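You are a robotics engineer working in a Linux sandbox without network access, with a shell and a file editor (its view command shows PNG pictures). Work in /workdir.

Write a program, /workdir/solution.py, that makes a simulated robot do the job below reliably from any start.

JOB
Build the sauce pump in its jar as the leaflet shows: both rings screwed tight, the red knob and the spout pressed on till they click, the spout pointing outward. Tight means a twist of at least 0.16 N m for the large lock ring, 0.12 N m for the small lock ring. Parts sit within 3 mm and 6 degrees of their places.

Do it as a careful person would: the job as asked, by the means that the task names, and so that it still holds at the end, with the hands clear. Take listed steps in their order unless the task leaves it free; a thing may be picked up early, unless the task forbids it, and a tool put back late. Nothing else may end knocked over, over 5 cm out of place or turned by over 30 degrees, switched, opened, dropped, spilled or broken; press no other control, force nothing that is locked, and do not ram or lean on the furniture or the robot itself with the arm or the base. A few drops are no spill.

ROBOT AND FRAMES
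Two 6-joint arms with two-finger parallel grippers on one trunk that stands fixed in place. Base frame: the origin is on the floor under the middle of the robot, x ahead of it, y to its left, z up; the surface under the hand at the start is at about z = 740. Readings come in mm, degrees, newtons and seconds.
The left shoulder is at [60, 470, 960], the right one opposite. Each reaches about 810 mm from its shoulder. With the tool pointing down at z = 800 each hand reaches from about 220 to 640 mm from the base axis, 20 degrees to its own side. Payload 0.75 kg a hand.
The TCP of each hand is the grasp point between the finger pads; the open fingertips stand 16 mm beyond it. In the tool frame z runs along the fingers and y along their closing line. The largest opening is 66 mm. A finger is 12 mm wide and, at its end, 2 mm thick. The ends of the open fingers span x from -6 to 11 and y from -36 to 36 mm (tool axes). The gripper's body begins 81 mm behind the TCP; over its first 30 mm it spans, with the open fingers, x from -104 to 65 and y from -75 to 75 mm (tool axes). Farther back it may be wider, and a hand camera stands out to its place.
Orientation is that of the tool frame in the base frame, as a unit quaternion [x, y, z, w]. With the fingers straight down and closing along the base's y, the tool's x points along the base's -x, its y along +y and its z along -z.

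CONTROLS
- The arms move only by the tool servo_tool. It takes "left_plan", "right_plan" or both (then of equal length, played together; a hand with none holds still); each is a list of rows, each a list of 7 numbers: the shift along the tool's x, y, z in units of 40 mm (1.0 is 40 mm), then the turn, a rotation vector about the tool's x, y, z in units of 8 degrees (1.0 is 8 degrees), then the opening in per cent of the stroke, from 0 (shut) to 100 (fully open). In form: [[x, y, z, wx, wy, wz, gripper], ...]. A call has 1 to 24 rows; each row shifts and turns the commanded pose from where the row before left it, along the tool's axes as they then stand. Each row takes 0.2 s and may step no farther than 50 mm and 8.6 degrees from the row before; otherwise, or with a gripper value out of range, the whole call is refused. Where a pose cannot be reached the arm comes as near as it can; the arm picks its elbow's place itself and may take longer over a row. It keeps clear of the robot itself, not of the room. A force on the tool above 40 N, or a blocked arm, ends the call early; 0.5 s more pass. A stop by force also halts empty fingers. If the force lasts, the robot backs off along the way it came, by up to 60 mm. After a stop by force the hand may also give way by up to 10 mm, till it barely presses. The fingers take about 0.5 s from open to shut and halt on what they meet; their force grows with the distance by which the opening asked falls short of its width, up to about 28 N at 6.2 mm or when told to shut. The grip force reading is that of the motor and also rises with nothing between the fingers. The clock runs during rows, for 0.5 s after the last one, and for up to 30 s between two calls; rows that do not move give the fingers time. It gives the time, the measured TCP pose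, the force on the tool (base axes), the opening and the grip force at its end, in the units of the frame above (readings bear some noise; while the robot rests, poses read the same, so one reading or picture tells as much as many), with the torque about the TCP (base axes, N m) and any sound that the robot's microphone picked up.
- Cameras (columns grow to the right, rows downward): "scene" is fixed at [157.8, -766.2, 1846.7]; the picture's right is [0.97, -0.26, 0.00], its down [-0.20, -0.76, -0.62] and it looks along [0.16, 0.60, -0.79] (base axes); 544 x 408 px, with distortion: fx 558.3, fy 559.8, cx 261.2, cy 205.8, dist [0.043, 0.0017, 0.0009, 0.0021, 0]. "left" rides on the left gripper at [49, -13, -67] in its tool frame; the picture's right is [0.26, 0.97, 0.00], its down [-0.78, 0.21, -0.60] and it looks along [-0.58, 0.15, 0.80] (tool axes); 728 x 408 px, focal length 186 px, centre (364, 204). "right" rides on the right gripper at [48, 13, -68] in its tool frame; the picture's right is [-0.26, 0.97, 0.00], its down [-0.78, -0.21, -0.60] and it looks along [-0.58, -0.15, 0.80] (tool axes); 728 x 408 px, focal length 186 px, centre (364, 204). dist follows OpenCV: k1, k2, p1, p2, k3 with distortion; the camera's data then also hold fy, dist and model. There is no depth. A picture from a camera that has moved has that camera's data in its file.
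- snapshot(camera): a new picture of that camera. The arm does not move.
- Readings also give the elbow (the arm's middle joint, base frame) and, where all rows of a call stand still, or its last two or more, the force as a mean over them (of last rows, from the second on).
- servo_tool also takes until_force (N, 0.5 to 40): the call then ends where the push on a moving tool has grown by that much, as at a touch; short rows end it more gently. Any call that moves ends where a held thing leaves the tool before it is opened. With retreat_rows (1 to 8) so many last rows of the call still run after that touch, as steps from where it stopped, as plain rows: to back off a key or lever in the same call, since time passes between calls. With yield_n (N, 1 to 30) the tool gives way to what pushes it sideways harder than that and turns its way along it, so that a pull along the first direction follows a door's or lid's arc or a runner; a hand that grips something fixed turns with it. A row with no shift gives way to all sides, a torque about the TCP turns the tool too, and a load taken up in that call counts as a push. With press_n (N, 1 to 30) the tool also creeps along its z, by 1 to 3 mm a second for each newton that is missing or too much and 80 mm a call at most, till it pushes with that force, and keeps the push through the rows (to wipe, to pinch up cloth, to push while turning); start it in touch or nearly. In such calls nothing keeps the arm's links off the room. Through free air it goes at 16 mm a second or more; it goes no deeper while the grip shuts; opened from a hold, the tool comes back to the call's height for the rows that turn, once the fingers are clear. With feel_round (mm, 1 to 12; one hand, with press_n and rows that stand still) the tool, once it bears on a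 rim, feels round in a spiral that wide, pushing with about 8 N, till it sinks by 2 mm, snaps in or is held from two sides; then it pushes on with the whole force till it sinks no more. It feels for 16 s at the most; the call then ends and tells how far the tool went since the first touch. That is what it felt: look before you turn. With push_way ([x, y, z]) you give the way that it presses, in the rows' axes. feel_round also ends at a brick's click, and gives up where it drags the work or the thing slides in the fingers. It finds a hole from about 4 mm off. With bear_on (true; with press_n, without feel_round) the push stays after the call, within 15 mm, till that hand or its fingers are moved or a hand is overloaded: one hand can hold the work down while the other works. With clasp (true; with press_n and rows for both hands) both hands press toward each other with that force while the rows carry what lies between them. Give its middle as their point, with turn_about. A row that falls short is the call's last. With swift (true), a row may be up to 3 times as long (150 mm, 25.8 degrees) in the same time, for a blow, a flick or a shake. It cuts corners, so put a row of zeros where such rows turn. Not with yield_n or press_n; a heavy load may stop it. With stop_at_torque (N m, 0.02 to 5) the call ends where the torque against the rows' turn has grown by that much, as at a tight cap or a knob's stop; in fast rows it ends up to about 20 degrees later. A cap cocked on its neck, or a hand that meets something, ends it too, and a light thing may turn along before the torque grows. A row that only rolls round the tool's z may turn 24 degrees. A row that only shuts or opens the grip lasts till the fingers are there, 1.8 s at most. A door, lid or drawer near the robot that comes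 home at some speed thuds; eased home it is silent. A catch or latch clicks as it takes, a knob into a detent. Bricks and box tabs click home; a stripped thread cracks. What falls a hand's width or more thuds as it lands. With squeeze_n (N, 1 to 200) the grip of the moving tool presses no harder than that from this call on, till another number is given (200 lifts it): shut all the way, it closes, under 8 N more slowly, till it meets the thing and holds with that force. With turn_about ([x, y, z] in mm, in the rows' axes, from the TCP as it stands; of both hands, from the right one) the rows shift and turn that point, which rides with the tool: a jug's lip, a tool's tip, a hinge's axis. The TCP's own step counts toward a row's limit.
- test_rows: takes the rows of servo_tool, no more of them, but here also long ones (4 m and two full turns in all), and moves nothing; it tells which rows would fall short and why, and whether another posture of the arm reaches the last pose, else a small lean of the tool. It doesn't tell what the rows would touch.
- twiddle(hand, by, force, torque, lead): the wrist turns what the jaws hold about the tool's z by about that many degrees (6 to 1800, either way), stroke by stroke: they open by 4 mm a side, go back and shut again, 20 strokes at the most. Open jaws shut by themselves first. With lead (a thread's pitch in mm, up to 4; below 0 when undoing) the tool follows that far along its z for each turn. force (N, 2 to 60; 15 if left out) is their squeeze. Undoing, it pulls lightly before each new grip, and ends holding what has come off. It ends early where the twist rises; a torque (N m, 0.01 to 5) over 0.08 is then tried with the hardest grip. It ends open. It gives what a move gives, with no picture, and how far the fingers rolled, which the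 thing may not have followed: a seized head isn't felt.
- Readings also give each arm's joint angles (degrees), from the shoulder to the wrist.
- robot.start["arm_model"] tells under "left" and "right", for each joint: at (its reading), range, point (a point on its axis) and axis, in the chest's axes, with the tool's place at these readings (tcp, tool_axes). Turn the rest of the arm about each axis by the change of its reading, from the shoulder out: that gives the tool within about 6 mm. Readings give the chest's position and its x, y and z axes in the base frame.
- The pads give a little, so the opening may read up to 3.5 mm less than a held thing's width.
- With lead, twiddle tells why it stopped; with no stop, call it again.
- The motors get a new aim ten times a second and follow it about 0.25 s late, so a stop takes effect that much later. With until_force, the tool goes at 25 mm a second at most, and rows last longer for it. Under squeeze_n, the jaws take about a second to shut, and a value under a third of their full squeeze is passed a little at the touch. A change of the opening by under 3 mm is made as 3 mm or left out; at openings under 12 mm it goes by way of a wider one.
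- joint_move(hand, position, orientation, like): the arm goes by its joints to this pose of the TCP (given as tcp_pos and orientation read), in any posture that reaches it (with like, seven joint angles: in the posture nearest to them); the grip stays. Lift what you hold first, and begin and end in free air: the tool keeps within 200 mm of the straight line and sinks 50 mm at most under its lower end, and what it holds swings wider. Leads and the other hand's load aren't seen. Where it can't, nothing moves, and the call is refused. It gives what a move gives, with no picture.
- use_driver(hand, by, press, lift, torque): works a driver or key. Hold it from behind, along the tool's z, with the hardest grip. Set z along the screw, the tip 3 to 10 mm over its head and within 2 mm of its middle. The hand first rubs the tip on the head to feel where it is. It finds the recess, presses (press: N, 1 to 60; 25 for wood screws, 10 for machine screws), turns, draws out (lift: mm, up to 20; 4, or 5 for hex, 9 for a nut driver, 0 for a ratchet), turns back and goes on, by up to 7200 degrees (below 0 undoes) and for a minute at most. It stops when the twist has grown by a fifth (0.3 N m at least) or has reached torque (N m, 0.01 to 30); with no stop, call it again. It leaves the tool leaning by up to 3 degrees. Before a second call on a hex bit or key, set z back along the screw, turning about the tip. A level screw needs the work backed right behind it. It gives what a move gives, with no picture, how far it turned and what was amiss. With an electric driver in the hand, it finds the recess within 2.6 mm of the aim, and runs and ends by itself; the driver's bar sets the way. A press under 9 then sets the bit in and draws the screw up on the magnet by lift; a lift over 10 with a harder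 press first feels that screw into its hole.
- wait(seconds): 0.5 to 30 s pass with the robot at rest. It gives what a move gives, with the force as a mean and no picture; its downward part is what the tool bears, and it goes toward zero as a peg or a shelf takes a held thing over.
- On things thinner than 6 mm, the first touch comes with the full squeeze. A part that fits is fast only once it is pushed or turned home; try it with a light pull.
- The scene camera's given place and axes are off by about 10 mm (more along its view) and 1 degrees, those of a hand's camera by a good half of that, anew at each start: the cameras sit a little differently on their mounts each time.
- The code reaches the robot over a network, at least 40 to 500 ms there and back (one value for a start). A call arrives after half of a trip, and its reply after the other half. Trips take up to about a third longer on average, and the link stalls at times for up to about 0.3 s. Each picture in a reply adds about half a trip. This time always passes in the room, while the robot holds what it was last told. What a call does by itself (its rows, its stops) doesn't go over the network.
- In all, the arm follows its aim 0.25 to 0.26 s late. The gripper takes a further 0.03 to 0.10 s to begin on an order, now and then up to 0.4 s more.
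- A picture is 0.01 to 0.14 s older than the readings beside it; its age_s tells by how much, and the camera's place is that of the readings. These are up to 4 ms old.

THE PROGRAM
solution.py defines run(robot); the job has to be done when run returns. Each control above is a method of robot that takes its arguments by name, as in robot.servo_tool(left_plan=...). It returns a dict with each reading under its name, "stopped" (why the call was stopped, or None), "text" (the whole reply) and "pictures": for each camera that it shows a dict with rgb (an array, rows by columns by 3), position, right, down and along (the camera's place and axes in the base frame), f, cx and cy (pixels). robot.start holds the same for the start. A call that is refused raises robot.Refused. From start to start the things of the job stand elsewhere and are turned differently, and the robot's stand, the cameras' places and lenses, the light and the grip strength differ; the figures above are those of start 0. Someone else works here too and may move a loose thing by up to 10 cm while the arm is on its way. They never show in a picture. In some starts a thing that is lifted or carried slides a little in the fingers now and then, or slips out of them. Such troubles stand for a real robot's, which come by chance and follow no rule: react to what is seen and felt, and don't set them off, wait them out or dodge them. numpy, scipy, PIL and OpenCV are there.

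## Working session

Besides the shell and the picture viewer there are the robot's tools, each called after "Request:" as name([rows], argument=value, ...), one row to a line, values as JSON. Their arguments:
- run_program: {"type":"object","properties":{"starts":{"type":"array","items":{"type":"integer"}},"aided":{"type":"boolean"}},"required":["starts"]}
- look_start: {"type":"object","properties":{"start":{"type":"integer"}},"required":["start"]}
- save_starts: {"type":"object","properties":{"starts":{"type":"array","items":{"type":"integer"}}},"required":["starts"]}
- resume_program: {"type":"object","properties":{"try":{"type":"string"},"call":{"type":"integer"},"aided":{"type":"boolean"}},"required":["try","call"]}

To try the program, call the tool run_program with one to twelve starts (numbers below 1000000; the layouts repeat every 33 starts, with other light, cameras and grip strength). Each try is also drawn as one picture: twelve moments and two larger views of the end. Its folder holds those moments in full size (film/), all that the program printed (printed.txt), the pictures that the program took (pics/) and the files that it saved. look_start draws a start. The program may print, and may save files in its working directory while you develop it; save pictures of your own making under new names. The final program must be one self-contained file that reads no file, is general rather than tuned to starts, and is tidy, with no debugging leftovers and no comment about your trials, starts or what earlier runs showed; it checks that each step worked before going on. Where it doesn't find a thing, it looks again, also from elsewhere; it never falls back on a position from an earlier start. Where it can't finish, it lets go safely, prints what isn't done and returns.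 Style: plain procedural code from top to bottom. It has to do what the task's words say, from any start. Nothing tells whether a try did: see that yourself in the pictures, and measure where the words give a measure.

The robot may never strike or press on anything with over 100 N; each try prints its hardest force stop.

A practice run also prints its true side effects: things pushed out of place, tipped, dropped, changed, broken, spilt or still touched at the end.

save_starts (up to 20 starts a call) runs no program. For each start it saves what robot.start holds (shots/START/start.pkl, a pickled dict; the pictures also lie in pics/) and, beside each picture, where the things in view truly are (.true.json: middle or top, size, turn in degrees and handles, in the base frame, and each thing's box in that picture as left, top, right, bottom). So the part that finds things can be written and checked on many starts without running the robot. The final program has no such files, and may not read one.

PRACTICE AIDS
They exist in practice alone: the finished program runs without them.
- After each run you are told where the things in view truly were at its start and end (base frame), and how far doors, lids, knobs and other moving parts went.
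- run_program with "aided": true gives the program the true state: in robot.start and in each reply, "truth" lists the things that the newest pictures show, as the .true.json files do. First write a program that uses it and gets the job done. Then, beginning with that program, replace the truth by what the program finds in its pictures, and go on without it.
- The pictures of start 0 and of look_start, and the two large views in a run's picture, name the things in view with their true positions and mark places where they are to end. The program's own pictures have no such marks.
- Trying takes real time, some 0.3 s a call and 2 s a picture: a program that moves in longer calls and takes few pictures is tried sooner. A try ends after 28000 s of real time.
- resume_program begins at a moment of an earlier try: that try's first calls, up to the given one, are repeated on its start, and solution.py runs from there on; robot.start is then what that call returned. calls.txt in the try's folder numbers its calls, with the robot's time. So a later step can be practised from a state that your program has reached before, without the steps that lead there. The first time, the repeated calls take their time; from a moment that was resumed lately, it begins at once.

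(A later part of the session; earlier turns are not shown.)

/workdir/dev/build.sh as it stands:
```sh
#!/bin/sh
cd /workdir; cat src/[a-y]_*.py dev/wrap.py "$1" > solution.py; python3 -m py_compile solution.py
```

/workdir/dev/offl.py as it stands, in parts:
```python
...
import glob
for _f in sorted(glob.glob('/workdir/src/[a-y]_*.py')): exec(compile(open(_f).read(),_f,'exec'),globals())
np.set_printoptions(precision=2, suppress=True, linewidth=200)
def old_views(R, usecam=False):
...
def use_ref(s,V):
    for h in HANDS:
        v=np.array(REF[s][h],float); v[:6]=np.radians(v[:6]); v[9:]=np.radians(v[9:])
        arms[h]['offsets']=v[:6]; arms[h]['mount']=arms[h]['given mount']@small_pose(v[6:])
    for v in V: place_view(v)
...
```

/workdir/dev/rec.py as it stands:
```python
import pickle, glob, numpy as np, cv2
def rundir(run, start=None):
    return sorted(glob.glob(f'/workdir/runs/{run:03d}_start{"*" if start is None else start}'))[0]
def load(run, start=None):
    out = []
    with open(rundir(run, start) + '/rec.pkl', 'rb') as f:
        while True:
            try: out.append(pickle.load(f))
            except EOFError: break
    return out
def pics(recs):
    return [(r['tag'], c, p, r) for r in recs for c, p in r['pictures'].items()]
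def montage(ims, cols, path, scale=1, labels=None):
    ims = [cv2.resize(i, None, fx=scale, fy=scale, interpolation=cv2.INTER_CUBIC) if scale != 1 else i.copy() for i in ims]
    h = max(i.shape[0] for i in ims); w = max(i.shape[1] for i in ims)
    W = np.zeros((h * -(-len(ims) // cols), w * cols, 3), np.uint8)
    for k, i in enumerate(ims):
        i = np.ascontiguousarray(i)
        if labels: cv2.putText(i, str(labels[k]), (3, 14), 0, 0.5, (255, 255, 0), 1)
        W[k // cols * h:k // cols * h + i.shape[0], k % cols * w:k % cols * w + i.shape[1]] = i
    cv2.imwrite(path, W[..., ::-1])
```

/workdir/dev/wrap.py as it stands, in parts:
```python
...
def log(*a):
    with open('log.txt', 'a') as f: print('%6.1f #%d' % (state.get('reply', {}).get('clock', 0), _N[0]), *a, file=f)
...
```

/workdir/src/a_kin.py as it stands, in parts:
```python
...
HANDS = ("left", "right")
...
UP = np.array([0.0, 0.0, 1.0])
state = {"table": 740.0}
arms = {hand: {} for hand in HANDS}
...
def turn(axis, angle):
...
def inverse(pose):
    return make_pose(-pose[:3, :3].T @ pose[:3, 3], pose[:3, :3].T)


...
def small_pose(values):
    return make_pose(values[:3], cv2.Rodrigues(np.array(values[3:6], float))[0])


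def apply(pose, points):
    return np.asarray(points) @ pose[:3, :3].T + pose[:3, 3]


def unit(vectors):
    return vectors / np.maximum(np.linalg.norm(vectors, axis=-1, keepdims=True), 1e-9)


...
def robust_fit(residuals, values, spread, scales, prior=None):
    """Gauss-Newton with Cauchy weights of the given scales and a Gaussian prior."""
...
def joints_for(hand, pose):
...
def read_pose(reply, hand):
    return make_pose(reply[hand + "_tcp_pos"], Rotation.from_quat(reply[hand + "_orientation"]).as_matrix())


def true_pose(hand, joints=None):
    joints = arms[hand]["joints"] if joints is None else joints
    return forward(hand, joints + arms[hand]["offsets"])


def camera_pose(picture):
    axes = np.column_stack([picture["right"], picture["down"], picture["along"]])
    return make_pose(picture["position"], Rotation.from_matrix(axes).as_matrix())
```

View /workdir/tmp/m.png

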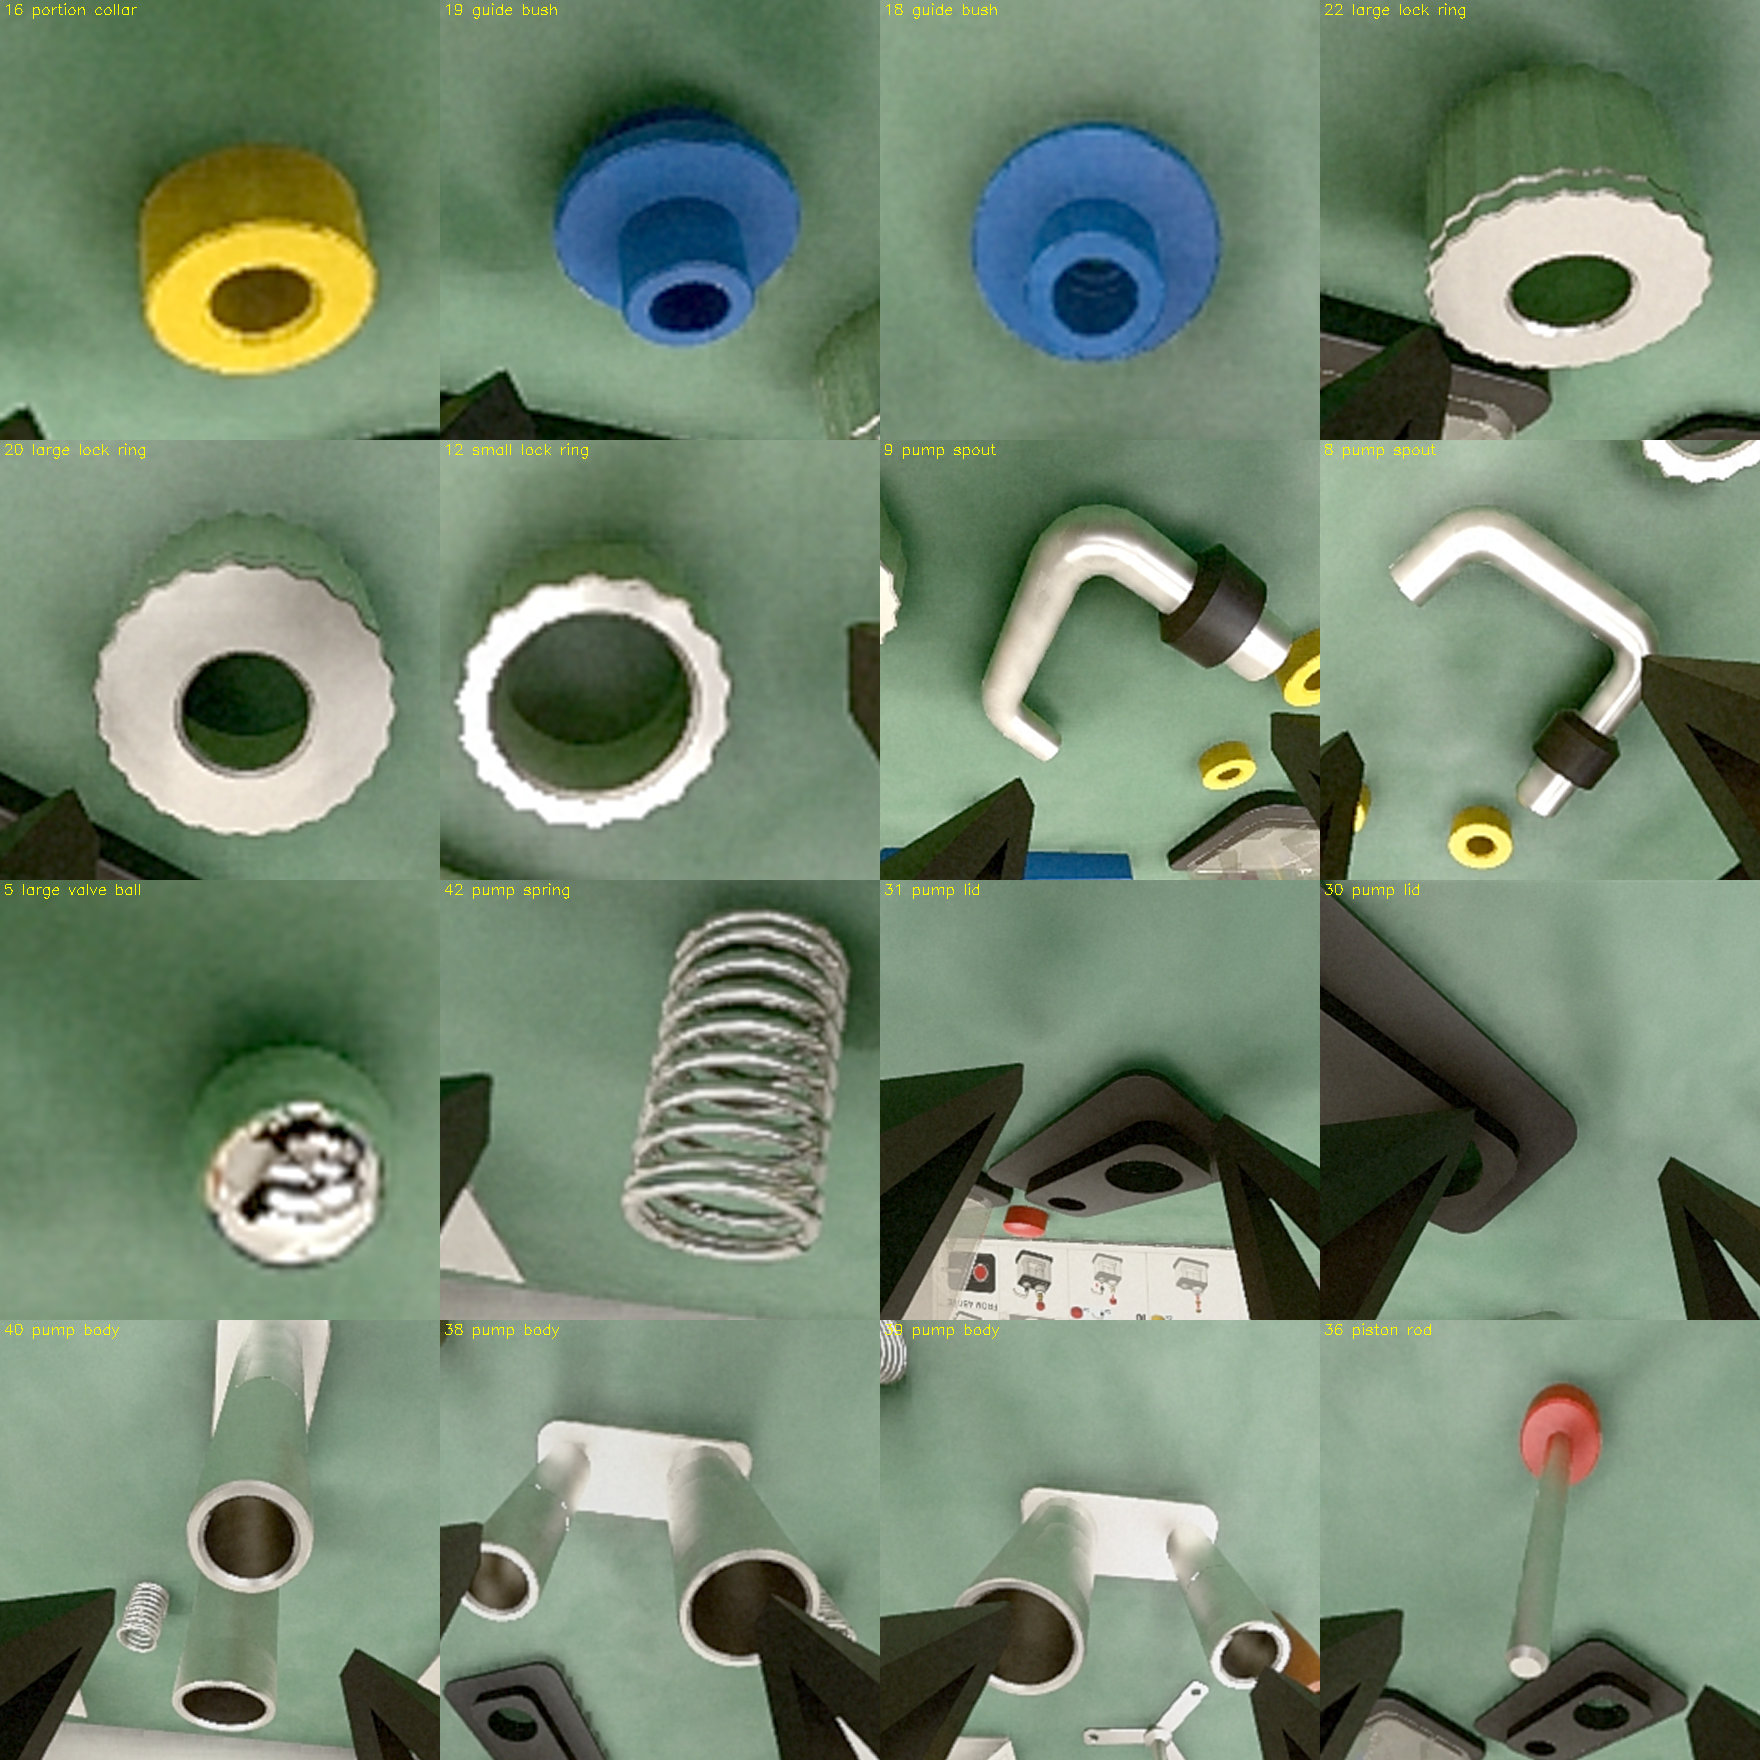

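```bash
cd /workdir && cat > src/b_cam.py <<'E'
# ---------------------------------------------------------------- pictures

def place_view(view):
    view["tool"] = true_pose(view["hand"], view["joints"])
    view["pose"] = view["tool"] @ arms[view["hand"]]["mount"]
    return view


def pixel_rays(view, pixels):
    flat = (np.asarray(pixels, float) - view["centre"]) / view["f"]
    return unit(np.concatenate([flat, np.ones_like(flat[..., :1])], -1))


def project(view, points):
    local = (points - view["pose"][:3, 3]) @ view["pose"][:3, :3]
    return local[..., :2] / np.maximum(local[..., 2:], 1e-3) * view["f"] + view["centre"]


def sample(image, pixels):
    pixels = pixels.astype(np.float32)
    return cv2.remap(image, pixels[..., 0], pixels[..., 1], cv2.INTER_LINEAR, borderMode=cv2.BORDER_REPLICATE)


def tones(view):
    """The picture as log brightness, green over red and green over blue."""
    if "tones" not in view:
        red, green, blue = np.log(cv2.GaussianBlur(view["rgb"].astype(np.float32), (0, 0), 0.6) + 25).transpose(2, 0, 1)
        view["tones"] = np.dstack([0.3 * red + 0.5 * green + 0.2 * blue, green - red, green - blue])
    return view["tones"]


def finger_solids(width):
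    solids = []
    for side in (1, -1):
        rings = [np.array([[x, side * (width / 2 + y), z] for x, y in
                           ((back, inner), (front, inner), (front, outer), (back, outer))])
                 for z, back, front, inner, outer in FINGER]
        solids += [solid(low, high) for low, high in zip(rings[1:], rings)]
    return solids


def finger_mask(view):
    """1 where the picture shows something else than the fingers."""
    if "clear" not in view:
        mask = np.ones(view["rgb"].shape[:2], np.uint8)
        for piece in finger_solids(view["width"]):
            corners = project(view, apply(view["tool"], np.vstack(piece["rings"])))
            cv2.fillConvexPoly(mask, cv2.convexHull(np.clip(corners, -9000, 9000).round().astype(np.int32)), 0)
        view["clear"] = cv2.erode(mask, np.ones((7, 7)))
    return view["clear"]


# ---------------------------------------------------------------- fitting shapes to edges

def hidden(points, eye, solids, margin):
    """Which points have one of the convex solids, grown by the margin, between them and the eye."""
    result = np.zeros(len(points), bool)
    for piece in solids:
        normals, offsets = piece["planes"][:, :3], piece["planes"][:, 3] - margin
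        here, there = points @ normals.T + offsets, normals @ eye + offsets
        share = here / np.where(here == there, 1e-9, here - there)
        result |= np.where(here > there, share, 0).max(1).clip(0) < np.where(here <= there, share, 1).min(1).clip(None, 1)
    return result


def along(line, spacing):
    """Evenly spaced points of a polyline, with its direction at each."""
    lengths = np.r_[0, np.cumsum(np.linalg.norm(np.diff(line, axis=0), axis=1))]
    count = int(np.clip(lengths[-1] / spacing, 2, 70))
    places = (np.arange(count) + 0.5) / count * lengths[-1]
    before, after = (np.array([np.interp(places + step, lengths, axis) for axis in line.T]).T for step in (-0.5, 0.5))
    return np.hstack([(before + after) / 2, unit(after - before)])


def visible_edges(shape, pose, view, others):
    """Points and directions of the shape's edges that the view can show, in the shape's frame."""
    eye = apply(inverse(pose), view["pose"][:3, 3])
    spacing = max(1.5, 3 * np.linalg.norm(eye - shape["middle"]) / view["f"])
    lines = list(shape["lines"])
    for piece in shape["sides"]:
        low, high = piece["rings"]
        facing = piece["planes"][:-2] @ np.r_[eye, 1] > 0
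        lines += [np.array([low[k], high[k]]) for k in np.flatnonzero(facing != np.roll(facing, 1))]
    if "mirror" in shape:
        axis = unit(unit(eye - shape["middle"]) + pose[2, :3])
        lines.append(shape["middle"] + shape["mirror"] * (0.6 * axis + Rotation.align_vectors(axis, UP)[0].apply(circle(0.8, 0))))
    edges = np.vstack([along(line, spacing) for line in lines])
    if "mirror" not in shape:
        edges = edges[~hidden(edges[:, :3], eye, shape["solids"], -0.25)]
    for place, solids in others:
        edges = edges[~hidden(apply(inverse(place) @ pose, edges[:, :3]), apply(inverse(place), view["pose"][:3, 3]), solids, 0.7)]
    pixels = project(view, apply(pose, edges[:, :3]))
    return edges[((pixels > 3) & (pixels < np.array(view["rgb"].shape[1::-1]) - 4)).all(1)]


def edge_profiles(shape, pose, view, others, reach):
    """For each edge point: how its picture moves with the pose, and the contrast across the edge."""
    edges = visible_edges(shape, pose, view, others)
    points = edges[:, :3]
    pixels = project(view, apply(pose, points))
    way = unit(project(view, apply(pose, points + 0.1 * edges[:, 3:])) - pixels)
    across = way[:, ::-1] * [1, -1]
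    slopes = [((project(view, apply(pose @ small_pose(step), points)) - pixels) * across).sum(1) / 1e-4
              for step in np.eye(6) * 1e-4]
    steps = np.arange(-2 * reach - 1, 2 * reach + 2) / 2
    if len(points) == 0:
        return np.zeros((0, 6)), np.zeros((0, len(steps) - 2))
    places = pixels[:, None] + across[:, None] * steps[:, None]
    values = sum(sample(tones(view), places + shift * way[:, None]) for shift in (-1, 0, 1)) / 3
    return np.array(slopes).T, np.linalg.norm((values[:, 2:] - values[:, :-2]) * shape["channels"], axis=2)


def fit_edges(shape, poses, views, spread, others=(), search=True):
    """Moves a shape, posed for each view, onto the edges in the pictures.

    spread is how far it may be off, along and about its own axes. Returns the
    correction, the share of edge points that were found, and their number.
    """
    spread, moved = np.asarray(spread, float) + 1e-6, np.zeros(6)
    random = np.random.default_rng(0)
    for stage, reach in enumerate((24, 5, 4) if search else (5, 4)):
        found = [edge_profiles(shape, pose @ small_pose(moved), view, [*others, *view_blockers(view, shape)], reach)
                 for pose, view in zip(poses, views)]
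        slopes, contrast = np.vstack([f[0] for f in found]) * spread, np.vstack([f[1] for f in found])
        if len(slopes) < 8:
            return np.eye(4), 0.0, 0
        strength = contrast ** 2 / (contrast ** 2 + 0.07 ** 2)
        rows, offsets, guess = np.arange(len(slopes)), np.arange(-2 * reach, 2 * reach + 1) / 2, np.zeros(6)
        if search and stage == 0:
            some = rows[:: 1 + len(rows) // 400]
            crowd = np.zeros((1, 6))
            for width, blur in ((1, 4), (0.3, 2.5), (0.12, 1.5), (0.05, 1)):
                smooth = ndimage.gaussian_filter1d(strength, blur) - ndimage.gaussian_filter1d(strength, 4 * blur + 4)
                smooth[:, [0, -1]] = 0
                crowd = np.vstack([crowd, np.resize(crowd, (900, 6)) + width * random.normal(size=(900, 6))])
                columns = np.clip(2 * (crowd @ slopes[some].T + reach) + 0.5, 0, 4 * reach).astype(int)
                crowd = crowd[np.argsort(0.002 * (crowd ** 2).sum(1) - smooth[some, columns].mean(1))[:20]]
            guess = crowd[0]
        for scale in (1.5, 1.0, 0.7, 0.7):
            weighted = np.sqrt(contrast) * np.exp(-0.5 * ((offsets - (slopes @ guess)[:, None]) / (1.5 * scale)) ** 2)
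            weighted[:, 1:-1] *= (contrast[:, 1:-1] >= contrast[:, 2:]) & (contrast[:, 1:-1] > contrast[:, :-2])
            best = weighted[:, 1:-1].argmax(1) + 1
            before, peak, after = (contrast[rows, best + k] for k in (-1, 0, 1))
            target = offsets[best] + np.clip(0.25 * (after - before) / np.maximum(2 * peak - before - after, 1e-6), -0.3, 0.3)
            support = strength[rows, best] / (1 + ((target - slopes @ guess) / scale) ** 2) ** 2
            weights = support * 0.5
            guess = np.linalg.solve(slopes.T @ (slopes * weights[:, None]) + np.eye(6), slopes.T @ (weights * target) - moved / spread)
        moved += guess * spread
    return small_pose(moved), support.mean(), len(support)


def view_blockers(view, shape):
    if shape.get("fingers"):
        return []
    if "fingers" not in view:
        view["fingers"] = finger_solids(view["width"])
    return [(view["tool"], view["fingers"])]


E
cat > src/a_shapes.py <<'E'
# ---------------------------------------------------------------- shapes

def outline(half_x, half_y, corner, z, x=0.0):
    """A closed rectangle with round corners, lying level."""
    angles = (np.arange(33) + 0.5) * np.pi / 16
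    way = np.column_stack([np.cos(angles), np.sin(angles)])
    flat = np.sign(way) * [half_x - corner, half_y - corner] + corner * 1.003 * way + [x, 0]
    return np.column_stack([flat, np.full(33, float(z))])


def circle(radius, z, x=0.0):
    return outline(radius, radius, radius, z, x)


def solid(low, high):
    """The convex body between two rings of corners, with its planes: the sides first, then both ends."""
    if np.allclose(low[0], low[-1]):
        low, high = low[:-1], high[:-1]
    normals = np.cross(np.roll(low, -1, 0) - low + np.roll(high, -1, 0) - high, high - low)
    ends = [np.cross(ring[len(ring) // 4] - ring[0], ring[len(ring) // 2] - ring[0]) for ring in (low, high)]
    normals, through = unit(np.vstack([normals, *ends])), np.vstack([low, low[0], high[0]])
    normals *= np.sign(((through - (low + high).mean(0) / 2) * normals).sum(1))[:, None]
    return {"rings": (low, high), "planes": np.column_stack([normals, -(normals * through).sum(1)])}


def slab(half_x, half_y, corner, low, high, x=0.0):
    return solid(outline(half_x, half_y, corner, low, x), outline(half_x, half_y, corner, high, x))


def post(radius, low, high, x=0.0):
    return slab(radius, radius, radius, low, high, x)


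def make_shape(solids, lines=(), sides=None, **more):
    corners = np.vstack([ring for piece in solids for ring in piece["rings"]])
    return {"solids": solids, "lines": list(lines), "sides": solids if sides is None else sides, "corners": corners,
            "middle": (corners.min(0) + corners.max(0)) / 2, "channels": np.float32([1, 1, 0.6]), **more}


def rims(*solids):
    return [np.vstack([ring, ring[:1]]) for piece in solids for ring in piece["rings"]]


# Sections of a finger from its tip back: z, then x from back to front, then y from the inner face out.
FINGER = [(16, -5, 6, 0, 2), (-25, -14, 10, 0, 14), (-45, -18, 12, 0, 36), (-81, -22, 14, 0, 42)]


E
sed -i 's/src\/\[a-y\]_\*.py/src\/[a-y]_*.py/' dev/build.sh; ls src
cat > dev/t2.py <<'E'
from offl import *
def tri(obs):
    A=np.zeros((3,3));b=np.zeros(3)
    for o,d in obs:
        P=np.eye(3)-np.outer(d,d);A+=P;b+=P@o
    x=np.linalg.solve(A,b); return x,[round(float(np.linalg.norm(np.cross(x-o,d))),1) for o,d in obs]
V=old_views(load(8,26)); use_ref(26,V)
F=[v for v in V if v['tag']=='fingers' and v['hand']=='right']
print([v['width'] for v in F], arms['right']['mount'])
# (tile, side, px in montage)
lab={'tipA':[(0,1,578,199),(1,1,1494,208),(2,1,522,744),(3,1,1433,755),(0,-1,405,243),(1,-1,1376,238),(2,-1,453,762)],
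'tipB':[(0,1,578,228),(1,1,1498,235),(2,1,526,768),(0,-1,416,258),(1,-1,1385,256)],
'winTip':[(0,1,602,237),(1,1,1514,244),(2,1,538,782),(0,-1,399,283),(1,-1,1372,276),(2,-1,455,800)],
'winBase':[(0,1,759,470),(1,1,1639,475),(2,1,637,1008),(0,-1,360,499),(1,-1,1347,496),(2,-1,443,1022)],
'knuckle':[(0,1,737,256),(1,1,1606,268),(2,1,598,812),(0,-1,301,338),(1,-1,1307,332),(2,-1,412,850)],
'baseOuterNear':[(1,1,1780,408),(2,1,706,948),(0,-1,186,474),(1,-1,1200,466),(2,-1,318,990)],
'baseOuterFar':[(0,-1,98,481),(1,-1,1098,474),(2,-1,207,1000),(3,-1,1240,992),(3,1,1718,940)],
'baseInner':[(0,1,776,498),(1,1,1647,501),(2,1,640,1036),(0,-1,358,520),(1,-1,1345,519)]}
for k,L in lab.items():
    obs=[]
    for t,s,x,y in L:
        v=F[t]; u=np.array([(x%946+.5)/1.3-.5,(y%530+.5)/1.3-.5]); M=arms['right']['mount']
        o=M[:3,3]*[1,s,1]-[0,v['width']/2,0]; d=M[:3,:3]@pixel_rays(v,u)*[1,s,1]; obs.append((o,d))
    print(k,*tri(obs))
E
python3 dev/t2.py
```

```text
a_kin.py
a_shapes.py
b_cam.py
c_calib.py
d_move.py
[65.9, 45.1, 25.2, 0.0] [[ -0.26  -0.78  -0.57  48.56]
 [  0.97  -0.21  -0.15   5.67]
 [  0.    -0.59   0.81 -67.84]
 [  0.     0.     0.     1.  ]]
tipA [ 7.85  0.24 14.05] [0.8, 0.3, 0.5, 0.7, 0.1, 0.4, 0.5]
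tipB [-4.13  0.95 17.49] [0.8, 1.3, 0.2, 1.8, 0.5]
winTip [ 0.74  2.04 -0.8 ] [0.5, 0.5, 0.4, 0.5, 0.1, 0.9]
winBase [-21.23   8.38 -54.06] [1.1, 0.4, 0.3, 0.4, 0.5, 0.9]
knuckle [ 18.11   4.59 -37.47] [1.2, 1.3, 1.6, 0.6, 2.0, 2.7]
baseOuterNear [ 19.56   7.35 -58.55] [0.4, 0.3, 0.2, 0.1, 0.6]
baseOuterFar [ 18.31  25.81 -58.08] [0.2, 0.1, 0.2, 0.4, 0.4]
baseInner [-20.16   7.17 -57.95] [1.2, 0.2, 0.3, 0.7, 0.4]
```

```bash
cd /workdir && cat > dev/dimfit.py <<'E'
from offl import *
from scipy.optimize import least_squares
def match(view,P,T,reach,ch=(1,1,.6),scale=None):
    u=project(view,P); way=unit(project(view,P+.1*T)-u); ac=way[:,::-1]*[1,-1]
    st=np.arange(-2*reach-1,2*reach+2)/2
    pl=u[:,None]+ac[:,None]*st[:,None]
    val=sum(sample(tones(view),pl+s*way[:,None]) for s in(-1,0,1))/3
    c=np.linalg.norm((val[:,2:]-val[:,:-2])*ch,axis=2); off=st[1:-1]
    w=np.sqrt(c)*np.exp(-.5*(off/(reach/2))**2); w[:,1:-1]*=(c[:,1:-1]>=c[:,2:])&(c[:,1:-1]>c[:,:-2])
    b=w[:,1:-1].argmax(1)+1; r=np.arange(len(b)); a,p,d=c[r,b-1],c[r,b],c[r,b+1]
    t=off[b]+np.clip(.25*(d-a)/np.maximum(2*p-a-d,1e-6),-.3,.3)
    inside=((u>4)&(u<[723,403])).all(1)
    return u+ac*t[:,None],ac,p**2/(p**2+.07**2)*inside
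def seg(a,b,n):
    a,b=np.array(a,float),np.array(b,float); s=(np.arange(n)+.5)/n
    return np.hstack([a+(b-a)*s[:,None],np.tile(unit(b-a),(n,1))])
def draw(view,pts,im,M=None,col=(255,0,255)):
    u=project(view,pts)
    if M is not None: u=u@M[:,:2].T+M[:,2]
    for p in u:
        if abs(p).max()<5000: cv2.circle(im,(int(p[0]*16),int(p[1]*16)),20,col,-1,cv2.LINE_AA,4)
E
cat > dev/t3.py <<'E'
from dimfit import *
import pickle
cams=[]
for s in (26,0):
    V=old_views(load(8,s)); use_ref(s,V)
    for h in HANDS: cams.append(dict(mount=arms[h]['mount'].copy(),views=[v for v in V if v['tag']=='fingers' and v['hand']==h]))
# tipA(3) tipB(3) E1 base (x,y at z=-50)  E2 base (x,y at z=-25)  inner front (x,y at z=-25)
p0=np.array([7.85,1.2,14.05, -4.1,.95,17.5, -21,7.5, 15,10, 15,4.5, .2])
def lines(p,w):
    out=[]
    for s in(1,-1):
        A=p[:3];B=p[3:6];Ai=np.array([A[0],p[12],A[2]])
        L=np.vstack([seg(Ai,B,5),seg(B,[*p[6:8],-50],24),seg(A,[*p[8:10],-25],20)])
        L[:,1]+=w/2; L[:,[1,4]]*=s; out.append(L)
    return np.vstack(out)
x=np.r_[p0,np.zeros(24)]
sp=np.r_[np.full(13,5.),np.tile([1.5,1.5,1.5,.002,.002,.002],4)]; x0=x.copy()
for reach in (10,6,4,3,2,2):
    obs=[]
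    for k,c in enumerate(cams):
        for v in c['views'][:3]:
            v['pose']=c['mount']@small_pose(x[13+6*k:19+6*k]); L=lines(x,v['width']); obs.append((k,v,*match(v,L[:,:3],L[:,3:],reach)))
    def res(x):
        R=[]
        for k,v,t,ac,w in obs:
            v['pose']=cams[k]['mount']@small_pose(x[13+6*k:19+6*k]); R.append(((project(v,lines(x,v['width'])[:,:3])-t)*ac).sum(1)*w)
        return np.r_[np.concatenate(R),(x-x0)/sp]
    r=least_squares(res,x,loss='soft_l1',f_scale=.3,x_scale=sp); x=r.x
    print(reach,np.median(abs(r.fun)),x[:13])
print(x[13:].reshape(4,6)*[1,1,1,57,57,57])
ims=[]
for k,v,t,ac,w in obs[3:7]:
    im=cv2.resize((255*(v['rgb']/255.)**.5).astype(np.uint8),None,fx=1.3,fy=1.3,interpolation=cv2.INTER_CUBIC)
    draw(v,lines(x,v['width'])[:,:3],im,np.array([[1.3,0,.15],[0,1.3,.15]])); ims.append(im)
montage(ims,2,'tmp/m.png')
E
python3 dev/t3.py
```

```text
10 0.5874829399374969 [  8.76   1.33  14.99  -1.19  -0.24  14.39 -27.99   8.83  15.89  14.97  15.     4.5   -0.03]
6 0.20109145565436498 [  7.93   1.55  14.37  -1.28  -0.11  13.66 -26.06   7.31  16.19  17.71  15.     4.5    0.18]
4 0.14208104271576302 [  7.88   1.41  15.57  -1.27  -0.01  15.01 -25.01   6.57  16.24  19.2   15.     4.5    0.21]
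3 0.11198639604539846 [  8.05   1.38  15.16  -1.14  -0.01  14.73 -24.43   6.36  16.28  19.15  15.     4.5    0.17]
2 0.11501683162326096 [  8.04   1.38  15.15  -1.14  -0.01  14.72 -24.44   6.37  16.26  19.2   15.     4.5    0.17]
2 0.11504587741037729 [  8.05   1.38  15.13  -1.13  -0.01  14.71 -24.44   6.37  16.26  19.19  15.     4.5    0.17]
[[-0.33 -1.03  0.3  -0.11  0.2  -0.14]
 [ 0.61  0.35 -2.01  0.05 -0.53  0.59]
 [-0.12  0.2   1.12  0.03 -0.    0.01]
 [ 0.11 -0.11 -0.63 -0.06 -0.02 -0.03]]
```

View /workdir/tmp/m.png

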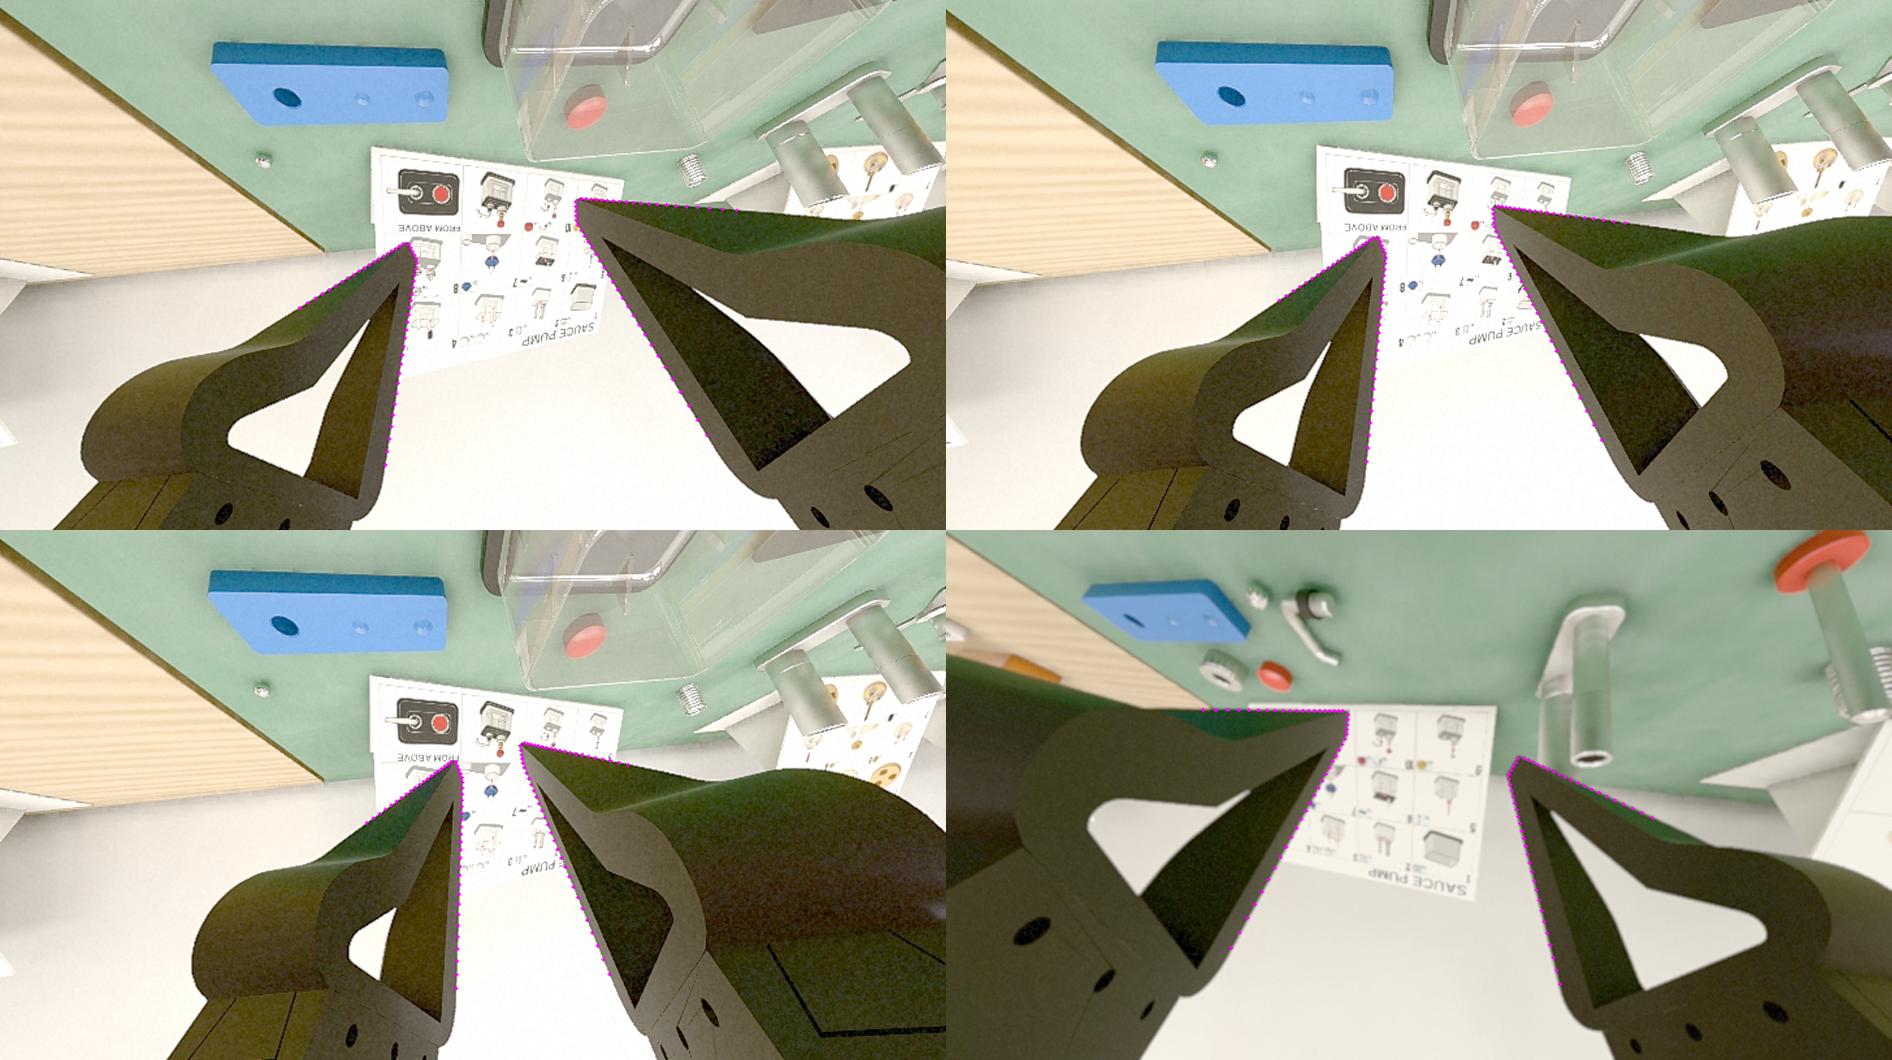

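```bash
cd /workdir && python3 - <<'E'
import re
s=open('src/a_shapes.py').read()
s=s[:s.index('# Sections of a finger')]
s+='''# Sections of a finger from its tip back: z, then x from back to front, then y from the inner face out.
FINGER = [(15, -1.2, 8.1, 0, 1.5), (-25, -15.6, 16.4, 3.9, 19.3), (-42, -22, 21, 5.6, 29), (-60, -28, 21, 7.3, 29),
          (-81, -28, 20, 7.3, 29)]
FINGER_EDGES = [(-24.44, 6.37, -50), (-1.13, 0, 14.71), (8.05, 0.17, 15.13), (8.05, 1.38, 15.13), (16.26, 19.19, -25)]


'''
open('src/a_shapes.py','w').write(s)
E
cat > dev/t4.py <<'E'
from dimfit import *
import pickle
def fit_mount(hand,views):
    w=views[0]['width']; E=np.array(FINGER_EDGES)+[0,w/2,0]
    shape=make_shape(finger_solids(w),[line*[1,s,1] for s in(1,-1) for line in (E[:2],E[1:3],E[3:])],[],fingers=True); shape['solids']=[]
    return fit_edges(shape,[v['tool'] for v in views],views,[5,5,5,.008,.008,.008])
out=[]; ims=[]
for s in range(33):
    R=[pickle.load(open(f'/workdir/shots/{s}/start.pkl','rb'))]
    for h in HANDS:
        arms[h].update(shoulder=np.array([60.,470 if h=='left' else -470,960]),offsets=np.zeros(6))
        T=read_pose(R[0],h); p=R[0]['pictures'][h]; arms[h]['mount']=inverse(T)@camera_pose(p)
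        v=place_view(dict(hand=h,rgb=p['rgb'],f=p['f'],centre=np.array([p['cx']-.5,p['cy']-.5]),joints=joints_for(h,T),width=R[0][h+'_grip_width']))
        t=time.time(); d,sc,n=fit_mount(h,[v]); m=inverse(d)@arms[h]['mount']; e=inverse(arms[h]['mount'])@m
        out.append(np.r_[m[:3,3]-arms[h]['mount'][:3,3],np.degrees(Rotation.from_matrix(e[:3,:3]).as_rotvec()),sc,n,p['f'],arms[h]['mount'][:3,3]])
        arms[h]['mount']=m; place_view(v)
        if s<3: ims.append(((255*(v['rgb']/255.)**.5)*(0.6+0.4*finger_mask(v)[...,None])).astype(np.uint8))
out=np.array(out); print(out[:8]); print(time.time()-t)
for k in(0,1): print(out[k::2].mean(0),'\n',out[k::2].std(0))
print(np.sort(out[:,6]))
montage(ims,2,'tmp/m.png')
E
python3 dev/t4.py
```

```text
[[ -7.8   -2.63  -3.07   0.43  -0.19  -0.33   0.82 162.   185.9   48.13 -12.94 -67.91]
 [  4.49   1.15  -1.22   0.11  -0.03  -0.15   0.89 162.   185.9   47.12  12.19 -69.26]
 [ -1.28  -3.42   3.03  -0.28  -0.51  -0.67   0.83 162.   185.9   47.63 -12.6  -68.95]
 [ -5.04   2.34   3.3   -0.1   -0.06   0.86   0.88 162.   185.9   48.11  12.46 -68.87]
 [ -2.68  -2.43   5.33  -0.42  -0.52   0.07   0.75 162.   185.9   47.61 -12.62 -68.41]
 [  3.06  -3.99  -3.89  -0.29   0.35  -0.25   0.9  162.   185.9   47.93  12.98 -68.31]
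 [ -2.6    0.08  -1.17  -0.06  -0.46  -0.43   0.83 162.   185.9   47.1  -12.56 -68.98]
 [  4.21  -1.32  -2.63   0.06  -0.22   0.31   0.85 162.   185.9   47.1   12.26 -68.98]]
0.01902604103088379
[ -0.07   0.64   0.09  -0.08  -0.07  -0.16   0.82 162.   185.9   47.49 -12.6  -68.73] 
 [4.1  2.84 4.32 0.22 0.29 0.34 0.11 0.   0.   0.27 0.19 0.23]
[  0.56   0.03   1.24  -0.05  -0.03   0.09   0.85 161.97 185.9   47.34  12.52 -68.88] 
 [3.85 3.93 4.43 0.21 0.26 0.34 0.08 0.17 0.   0.4  0.43 0.21]
[0.43 0.46 0.48 0.6  0.75 0.76 0.77 0.81 0.81 0.82 0.82 0.82 0.82 0.83 0.83 0.83 0.83 0.83 0.83 0.84 0.84 0.84 0.84 0.84 0.84 0.85 0.85 0.85 0.85 0.85 0.85 0.86 0.86 0.86 0.86 0.86 0.86 0.86 0.87
 0.87 0.87 0.87 0.87 0.87 0.87 0.87 0.87 0.87 0.88 0.88 0.88 0.88 0.88 0.88 0.89 0.89 0.89 0.89 0.89 0.89 0.89 0.9  0.9  0.9  0.91 0.91]
```

View /workdir/tmp/m.png

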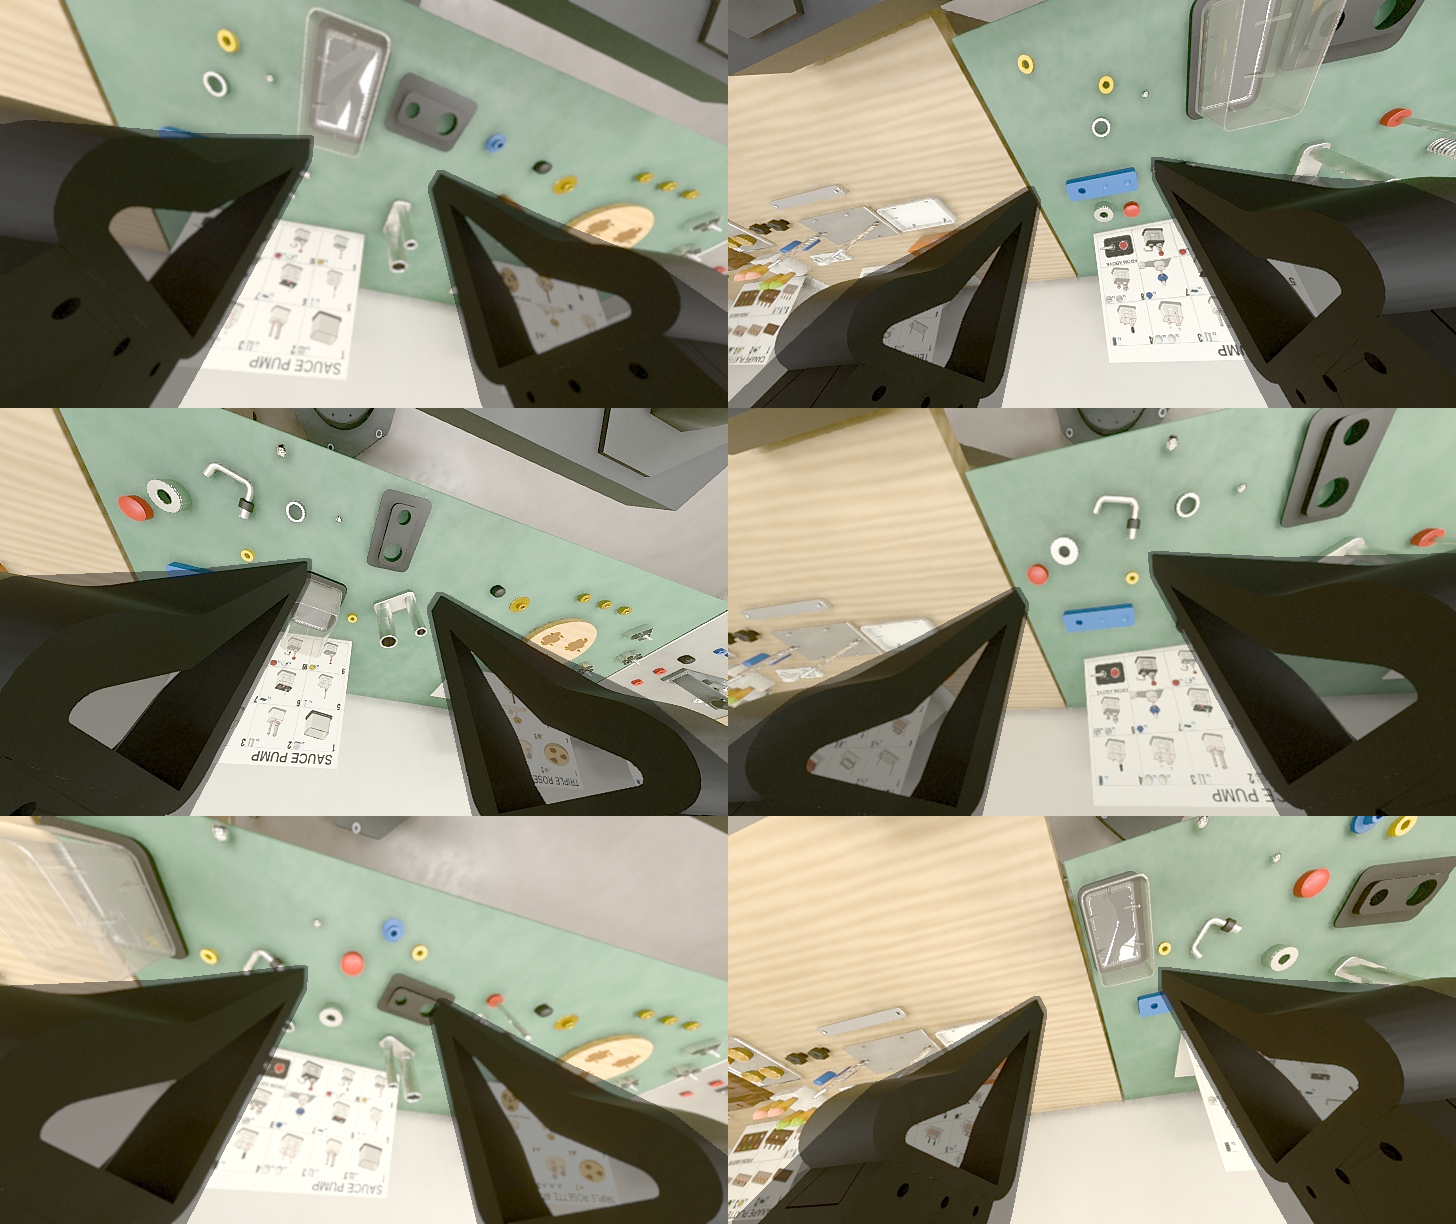

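```bash
cd /workdir && python3 - <<'E'
s=open('src/b_cam.py').read()
s=s.replace('others=(), search=True):','others=(), search=20):')
s=s.replace('enumerate((24, 5, 4) if search else (5, 4))','enumerate((search, 5, 4) if search else (5, 4))')
s=s.replace('((1, 4), (0.3, 2.5), (0.12, 1.5), (0.05, 1))','((1, reach / 4), (0.4, reach / 6), (0.15, reach / 12), (0.05, 1))')
open('src/b_cam.py','w').write(s)
E
cat > src/c_calib.py <<'E'
# ---------------------------------------------------------------- calibration

def find_mount(hand, views):
    """Finds where the camera sits on the hand from the outline of the fingers."""
    line = np.array(FINGER_EDGES) + [0, views[0]["width"] / 2, 0]
    lines = [piece * [1, side, 1] for side in (1, -1) for piece in (line[:2], line[1:3], line[3:])]
    shape = {**make_shape(finger_solids(views[0]["width"]), lines, [], fingers=True), "solids": []}
    tries = [(start, *fit_edges(shape, [view["tool"] @ start for view in views], views, [4, 4, 4] + [0.007] * 3, search=40))
             for start in map(make_pose, [np.zeros(3), *(6 * np.eye(3)), *(-6 * np.eye(3))])]
    start, correction, share, _ = max(tries, key=lambda found: found[2])
    arms[hand]["mount"] = inverse(start @ correction) @ arms[hand]["mount"]
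    return share


def find_features(view, pitch):
    """SIFT features of the picture as a camera would see it that looks ahead and down by the pitch."""
    size, focal = 900, 290.0
    axes = (turn(1, np.radians(90 + pitch)) @ turn(2, -np.pi / 2)).T @ view["pose"][:3, :3]
    flat = (np.dstack(np.meshgrid(np.arange(size), np.arange(size))) - size / 2) / focal
    rays = np.dstack([flat, np.ones((size, size))]) @ axes
    pixels = (rays[..., :2] / np.maximum(rays[..., 2:], 1e-3) * view["f"] + view["centre"]).astype(np.float32)
    grey = cv2.remap(cv2.cvtColor(view["rgb"], cv2.COLOR_RGB2GRAY), pixels, None, cv2.INTER_CUBIC)
    mask = cv2.erode(cv2.remap(finger_mask(view), pixels, None, cv2.INTER_NEAREST), np.ones((11, 11)))
    sift = cv2.SIFT_create(900, contrastThreshold=0.025)
    points = {point.pt: cv2.KeyPoint(*point.pt, point.size, 0, point.response, point.octave) for point in sift.detect(grey, mask)}
    points, words = sift.compute(grey, [point for point in points.values() if point.size > 2.2])
    if words is None:
        return np.zeros((0, 3)), np.zeros((0, 128), np.float32)
    flat = (np.array([point.pt for point in points]) - 0.25 - size / 2) / focal
    return unit(np.column_stack([flat, np.ones(len(flat))]) @ axes), np.sqrt(words / words.sum(1, keepdims=True).clip(1))


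def plane_miss(first, second, baseline):
    """How far two rays are from meeting, as an angle."""
    across_first, across_second = np.cross(baseline, first), np.cross(baseline, second)
    size = np.sqrt((across_first ** 2).sum(-1) + (across_second ** 2).sum(-1))
    return (across_first * second).sum(-1) / np.maximum(size, 1e-9)


def match_features(views, features):
    pairs = []
    for i in range(len(views)):
        for j in range(i):
            (rays_i, words_i), (rays_j, words_j) = features[i], features[j]
            pose_i, pose_j = views[i]["pose"], views[j]["pose"]
            if min(len(rays_i), len(rays_j)) < 10 or not 30 < np.linalg.norm(pose_i[:3, 3] - pose_j[:3, 3]) < 450:
                continue
            likeness = words_i @ words_j.T
            rows, best = np.arange(len(rays_i)), likeness.argmax(1)
            top, mutual = likeness[rows, best], likeness.argmax(0)[best] == rows
            likeness[rows, best] = 0
            miss = plane_miss(rays_i @ pose_i[:3, :3].T, rays_j[best] @ pose_j[:3, :3].T, pose_j[:3, 3] - pose_i[:3, 3])
            good = np.flatnonzero(mutual & (1 - top < 0.5 * (1 - likeness.max(1))) & (top > 0.92) & (abs(miss) < 0.2))
            pairs += [(i, j, *rays_i[k], *rays_j[best[k]]) for k in good[:: 1 + len(good) // 80]]
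    return np.array(pairs).reshape(-1, 8)


def calibrate(views):
    """Finds the joint offsets with which the rays of matched features meet; returns how many do."""
    for hand in HANDS:
        find_mount(hand, [place_view(view) for view in views if view["hand"] == hand][:6])
    mounts = [arms[hand]["mount"] for hand in HANDS]
    pairs = np.vstack([match_features(views, [find_features(place_view(view), pitch) for view in views]) for pitch in (30, 90)])
    first, second = pairs[:, 0].astype(int), pairs[:, 1].astype(int)

    def misses(values):
        for hand, mount, own in zip(HANDS, mounts, values.reshape(2, -1)):
            arms[hand]["offsets"], arms[hand]["mount"] = own[:6], mount @ small_pose(own[6:])
        poses = np.array([place_view(view)["pose"] for view in views])
        return plane_miss(np.einsum("nij,nj->ni", poses[first, :3, :3], pairs[:, 2:5]),
                          np.einsum("nij,nj->ni", poses[second, :3, :3], pairs[:, 5:8]),
                          poses[second, :3, 3] - poses[first, :3, 3])

    spread = np.tile(np.r_[np.radians([1, 0.2, 0.2, 2.5, 2.5, 2.5]), [0.3] * 3, np.radians([0.15] * 3)], 2)
    values, _ = robust_fit(misses, np.zeros(24), spread / 8, np.r_[np.geomspace(0.06, 0.002, 14), [0.002] * 4])
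    state["calibration"] = values, misses(values)
    return (abs(misses(values)) < 0.003).sum()


E
cat >> dev/offl.py <<'E'
def reset_cal():
    for h in HANDS: arms[h].update(offsets=np.zeros(6),mount=arms[h]['given mount'])
def show_cal():
    for h in HANDS:
        m=inverse(arms[h]['given mount'])@arms[h]['mount']
        print(' ',h[0],np.degrees(arms[h]['offsets']),m[:3,3],np.degrees(Rotation.from_matrix(m[:3,:3]).as_rotvec()))
E
cat > dev/t5.py <<'E'
from offl import *
for s in (26,0):
    for run in (7,8):
        V=old_views(load(run,s)); reset_cal()
        V=[v for v in V if v['tag'] in('survey','start')] if run==8 else V[2:62]
        t=time.time(); n=calibrate(V); m=state['calibration'][1]; print(s,run,len(V),n,len(m),np.median(abs(m))*186,time.time()-t); show_cal()
E
python3 dev/t5.py
```

```text
26 7 60 31162 45156 0.2581267022334989 45.9866259098053
  l [ 0.87  0.02  0.01  1.33  3.34 -1.44] [-0.93 -2.27  2.32] [-0.18  0.11 -0.33]
  r [ 1.54  0.08 -0.05 -0.42 -3.52  2.48] [-6.59 -0.15 -0.88] [ 0.57 -0.65  0.63]
26 8 20 1462 2198 0.259106971860343 13.807613372802734
  l [ 0.89  0.04  0.11  1.29  2.93 -0.96] [-0.96 -2.44  2.02] [-0.25  0.2  -0.31]
  r [ 1.37  0.02  0.02 -0.37 -3.47  2.55] [-6.65 -0.33 -2.3 ] [ 0.45 -0.65  0.66]
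0 7 60 45819 57905 0.16043822307363045 45.957908391952515
  l [ 0.03 -0.15 -0.11 -1.16 -0.83 -1.74] [-4.57  7.63  1.66] [ 0.55 -0.26 -0.4 ]
  r [ 0.86 -0.05 -0.01 -3.36  0.47  0.47] [-0.06 -2.62 -3.93] [ 0.21 -0.11 -0.  ]
0 8 20 1400 1974 0.20516322101236034 13.414448738098145
  l [ 0.04 -0.05 -0.02 -1.21 -0.95 -1.74] [-4.64  7.48  1.39] [ 0.55 -0.21 -0.36]
  r [ 0.88  0.04  0.02 -3.31  0.51  0.5 ] [ 0.26 -2.89 -4.51] [ 0.15 -0.15 -0.04]
```

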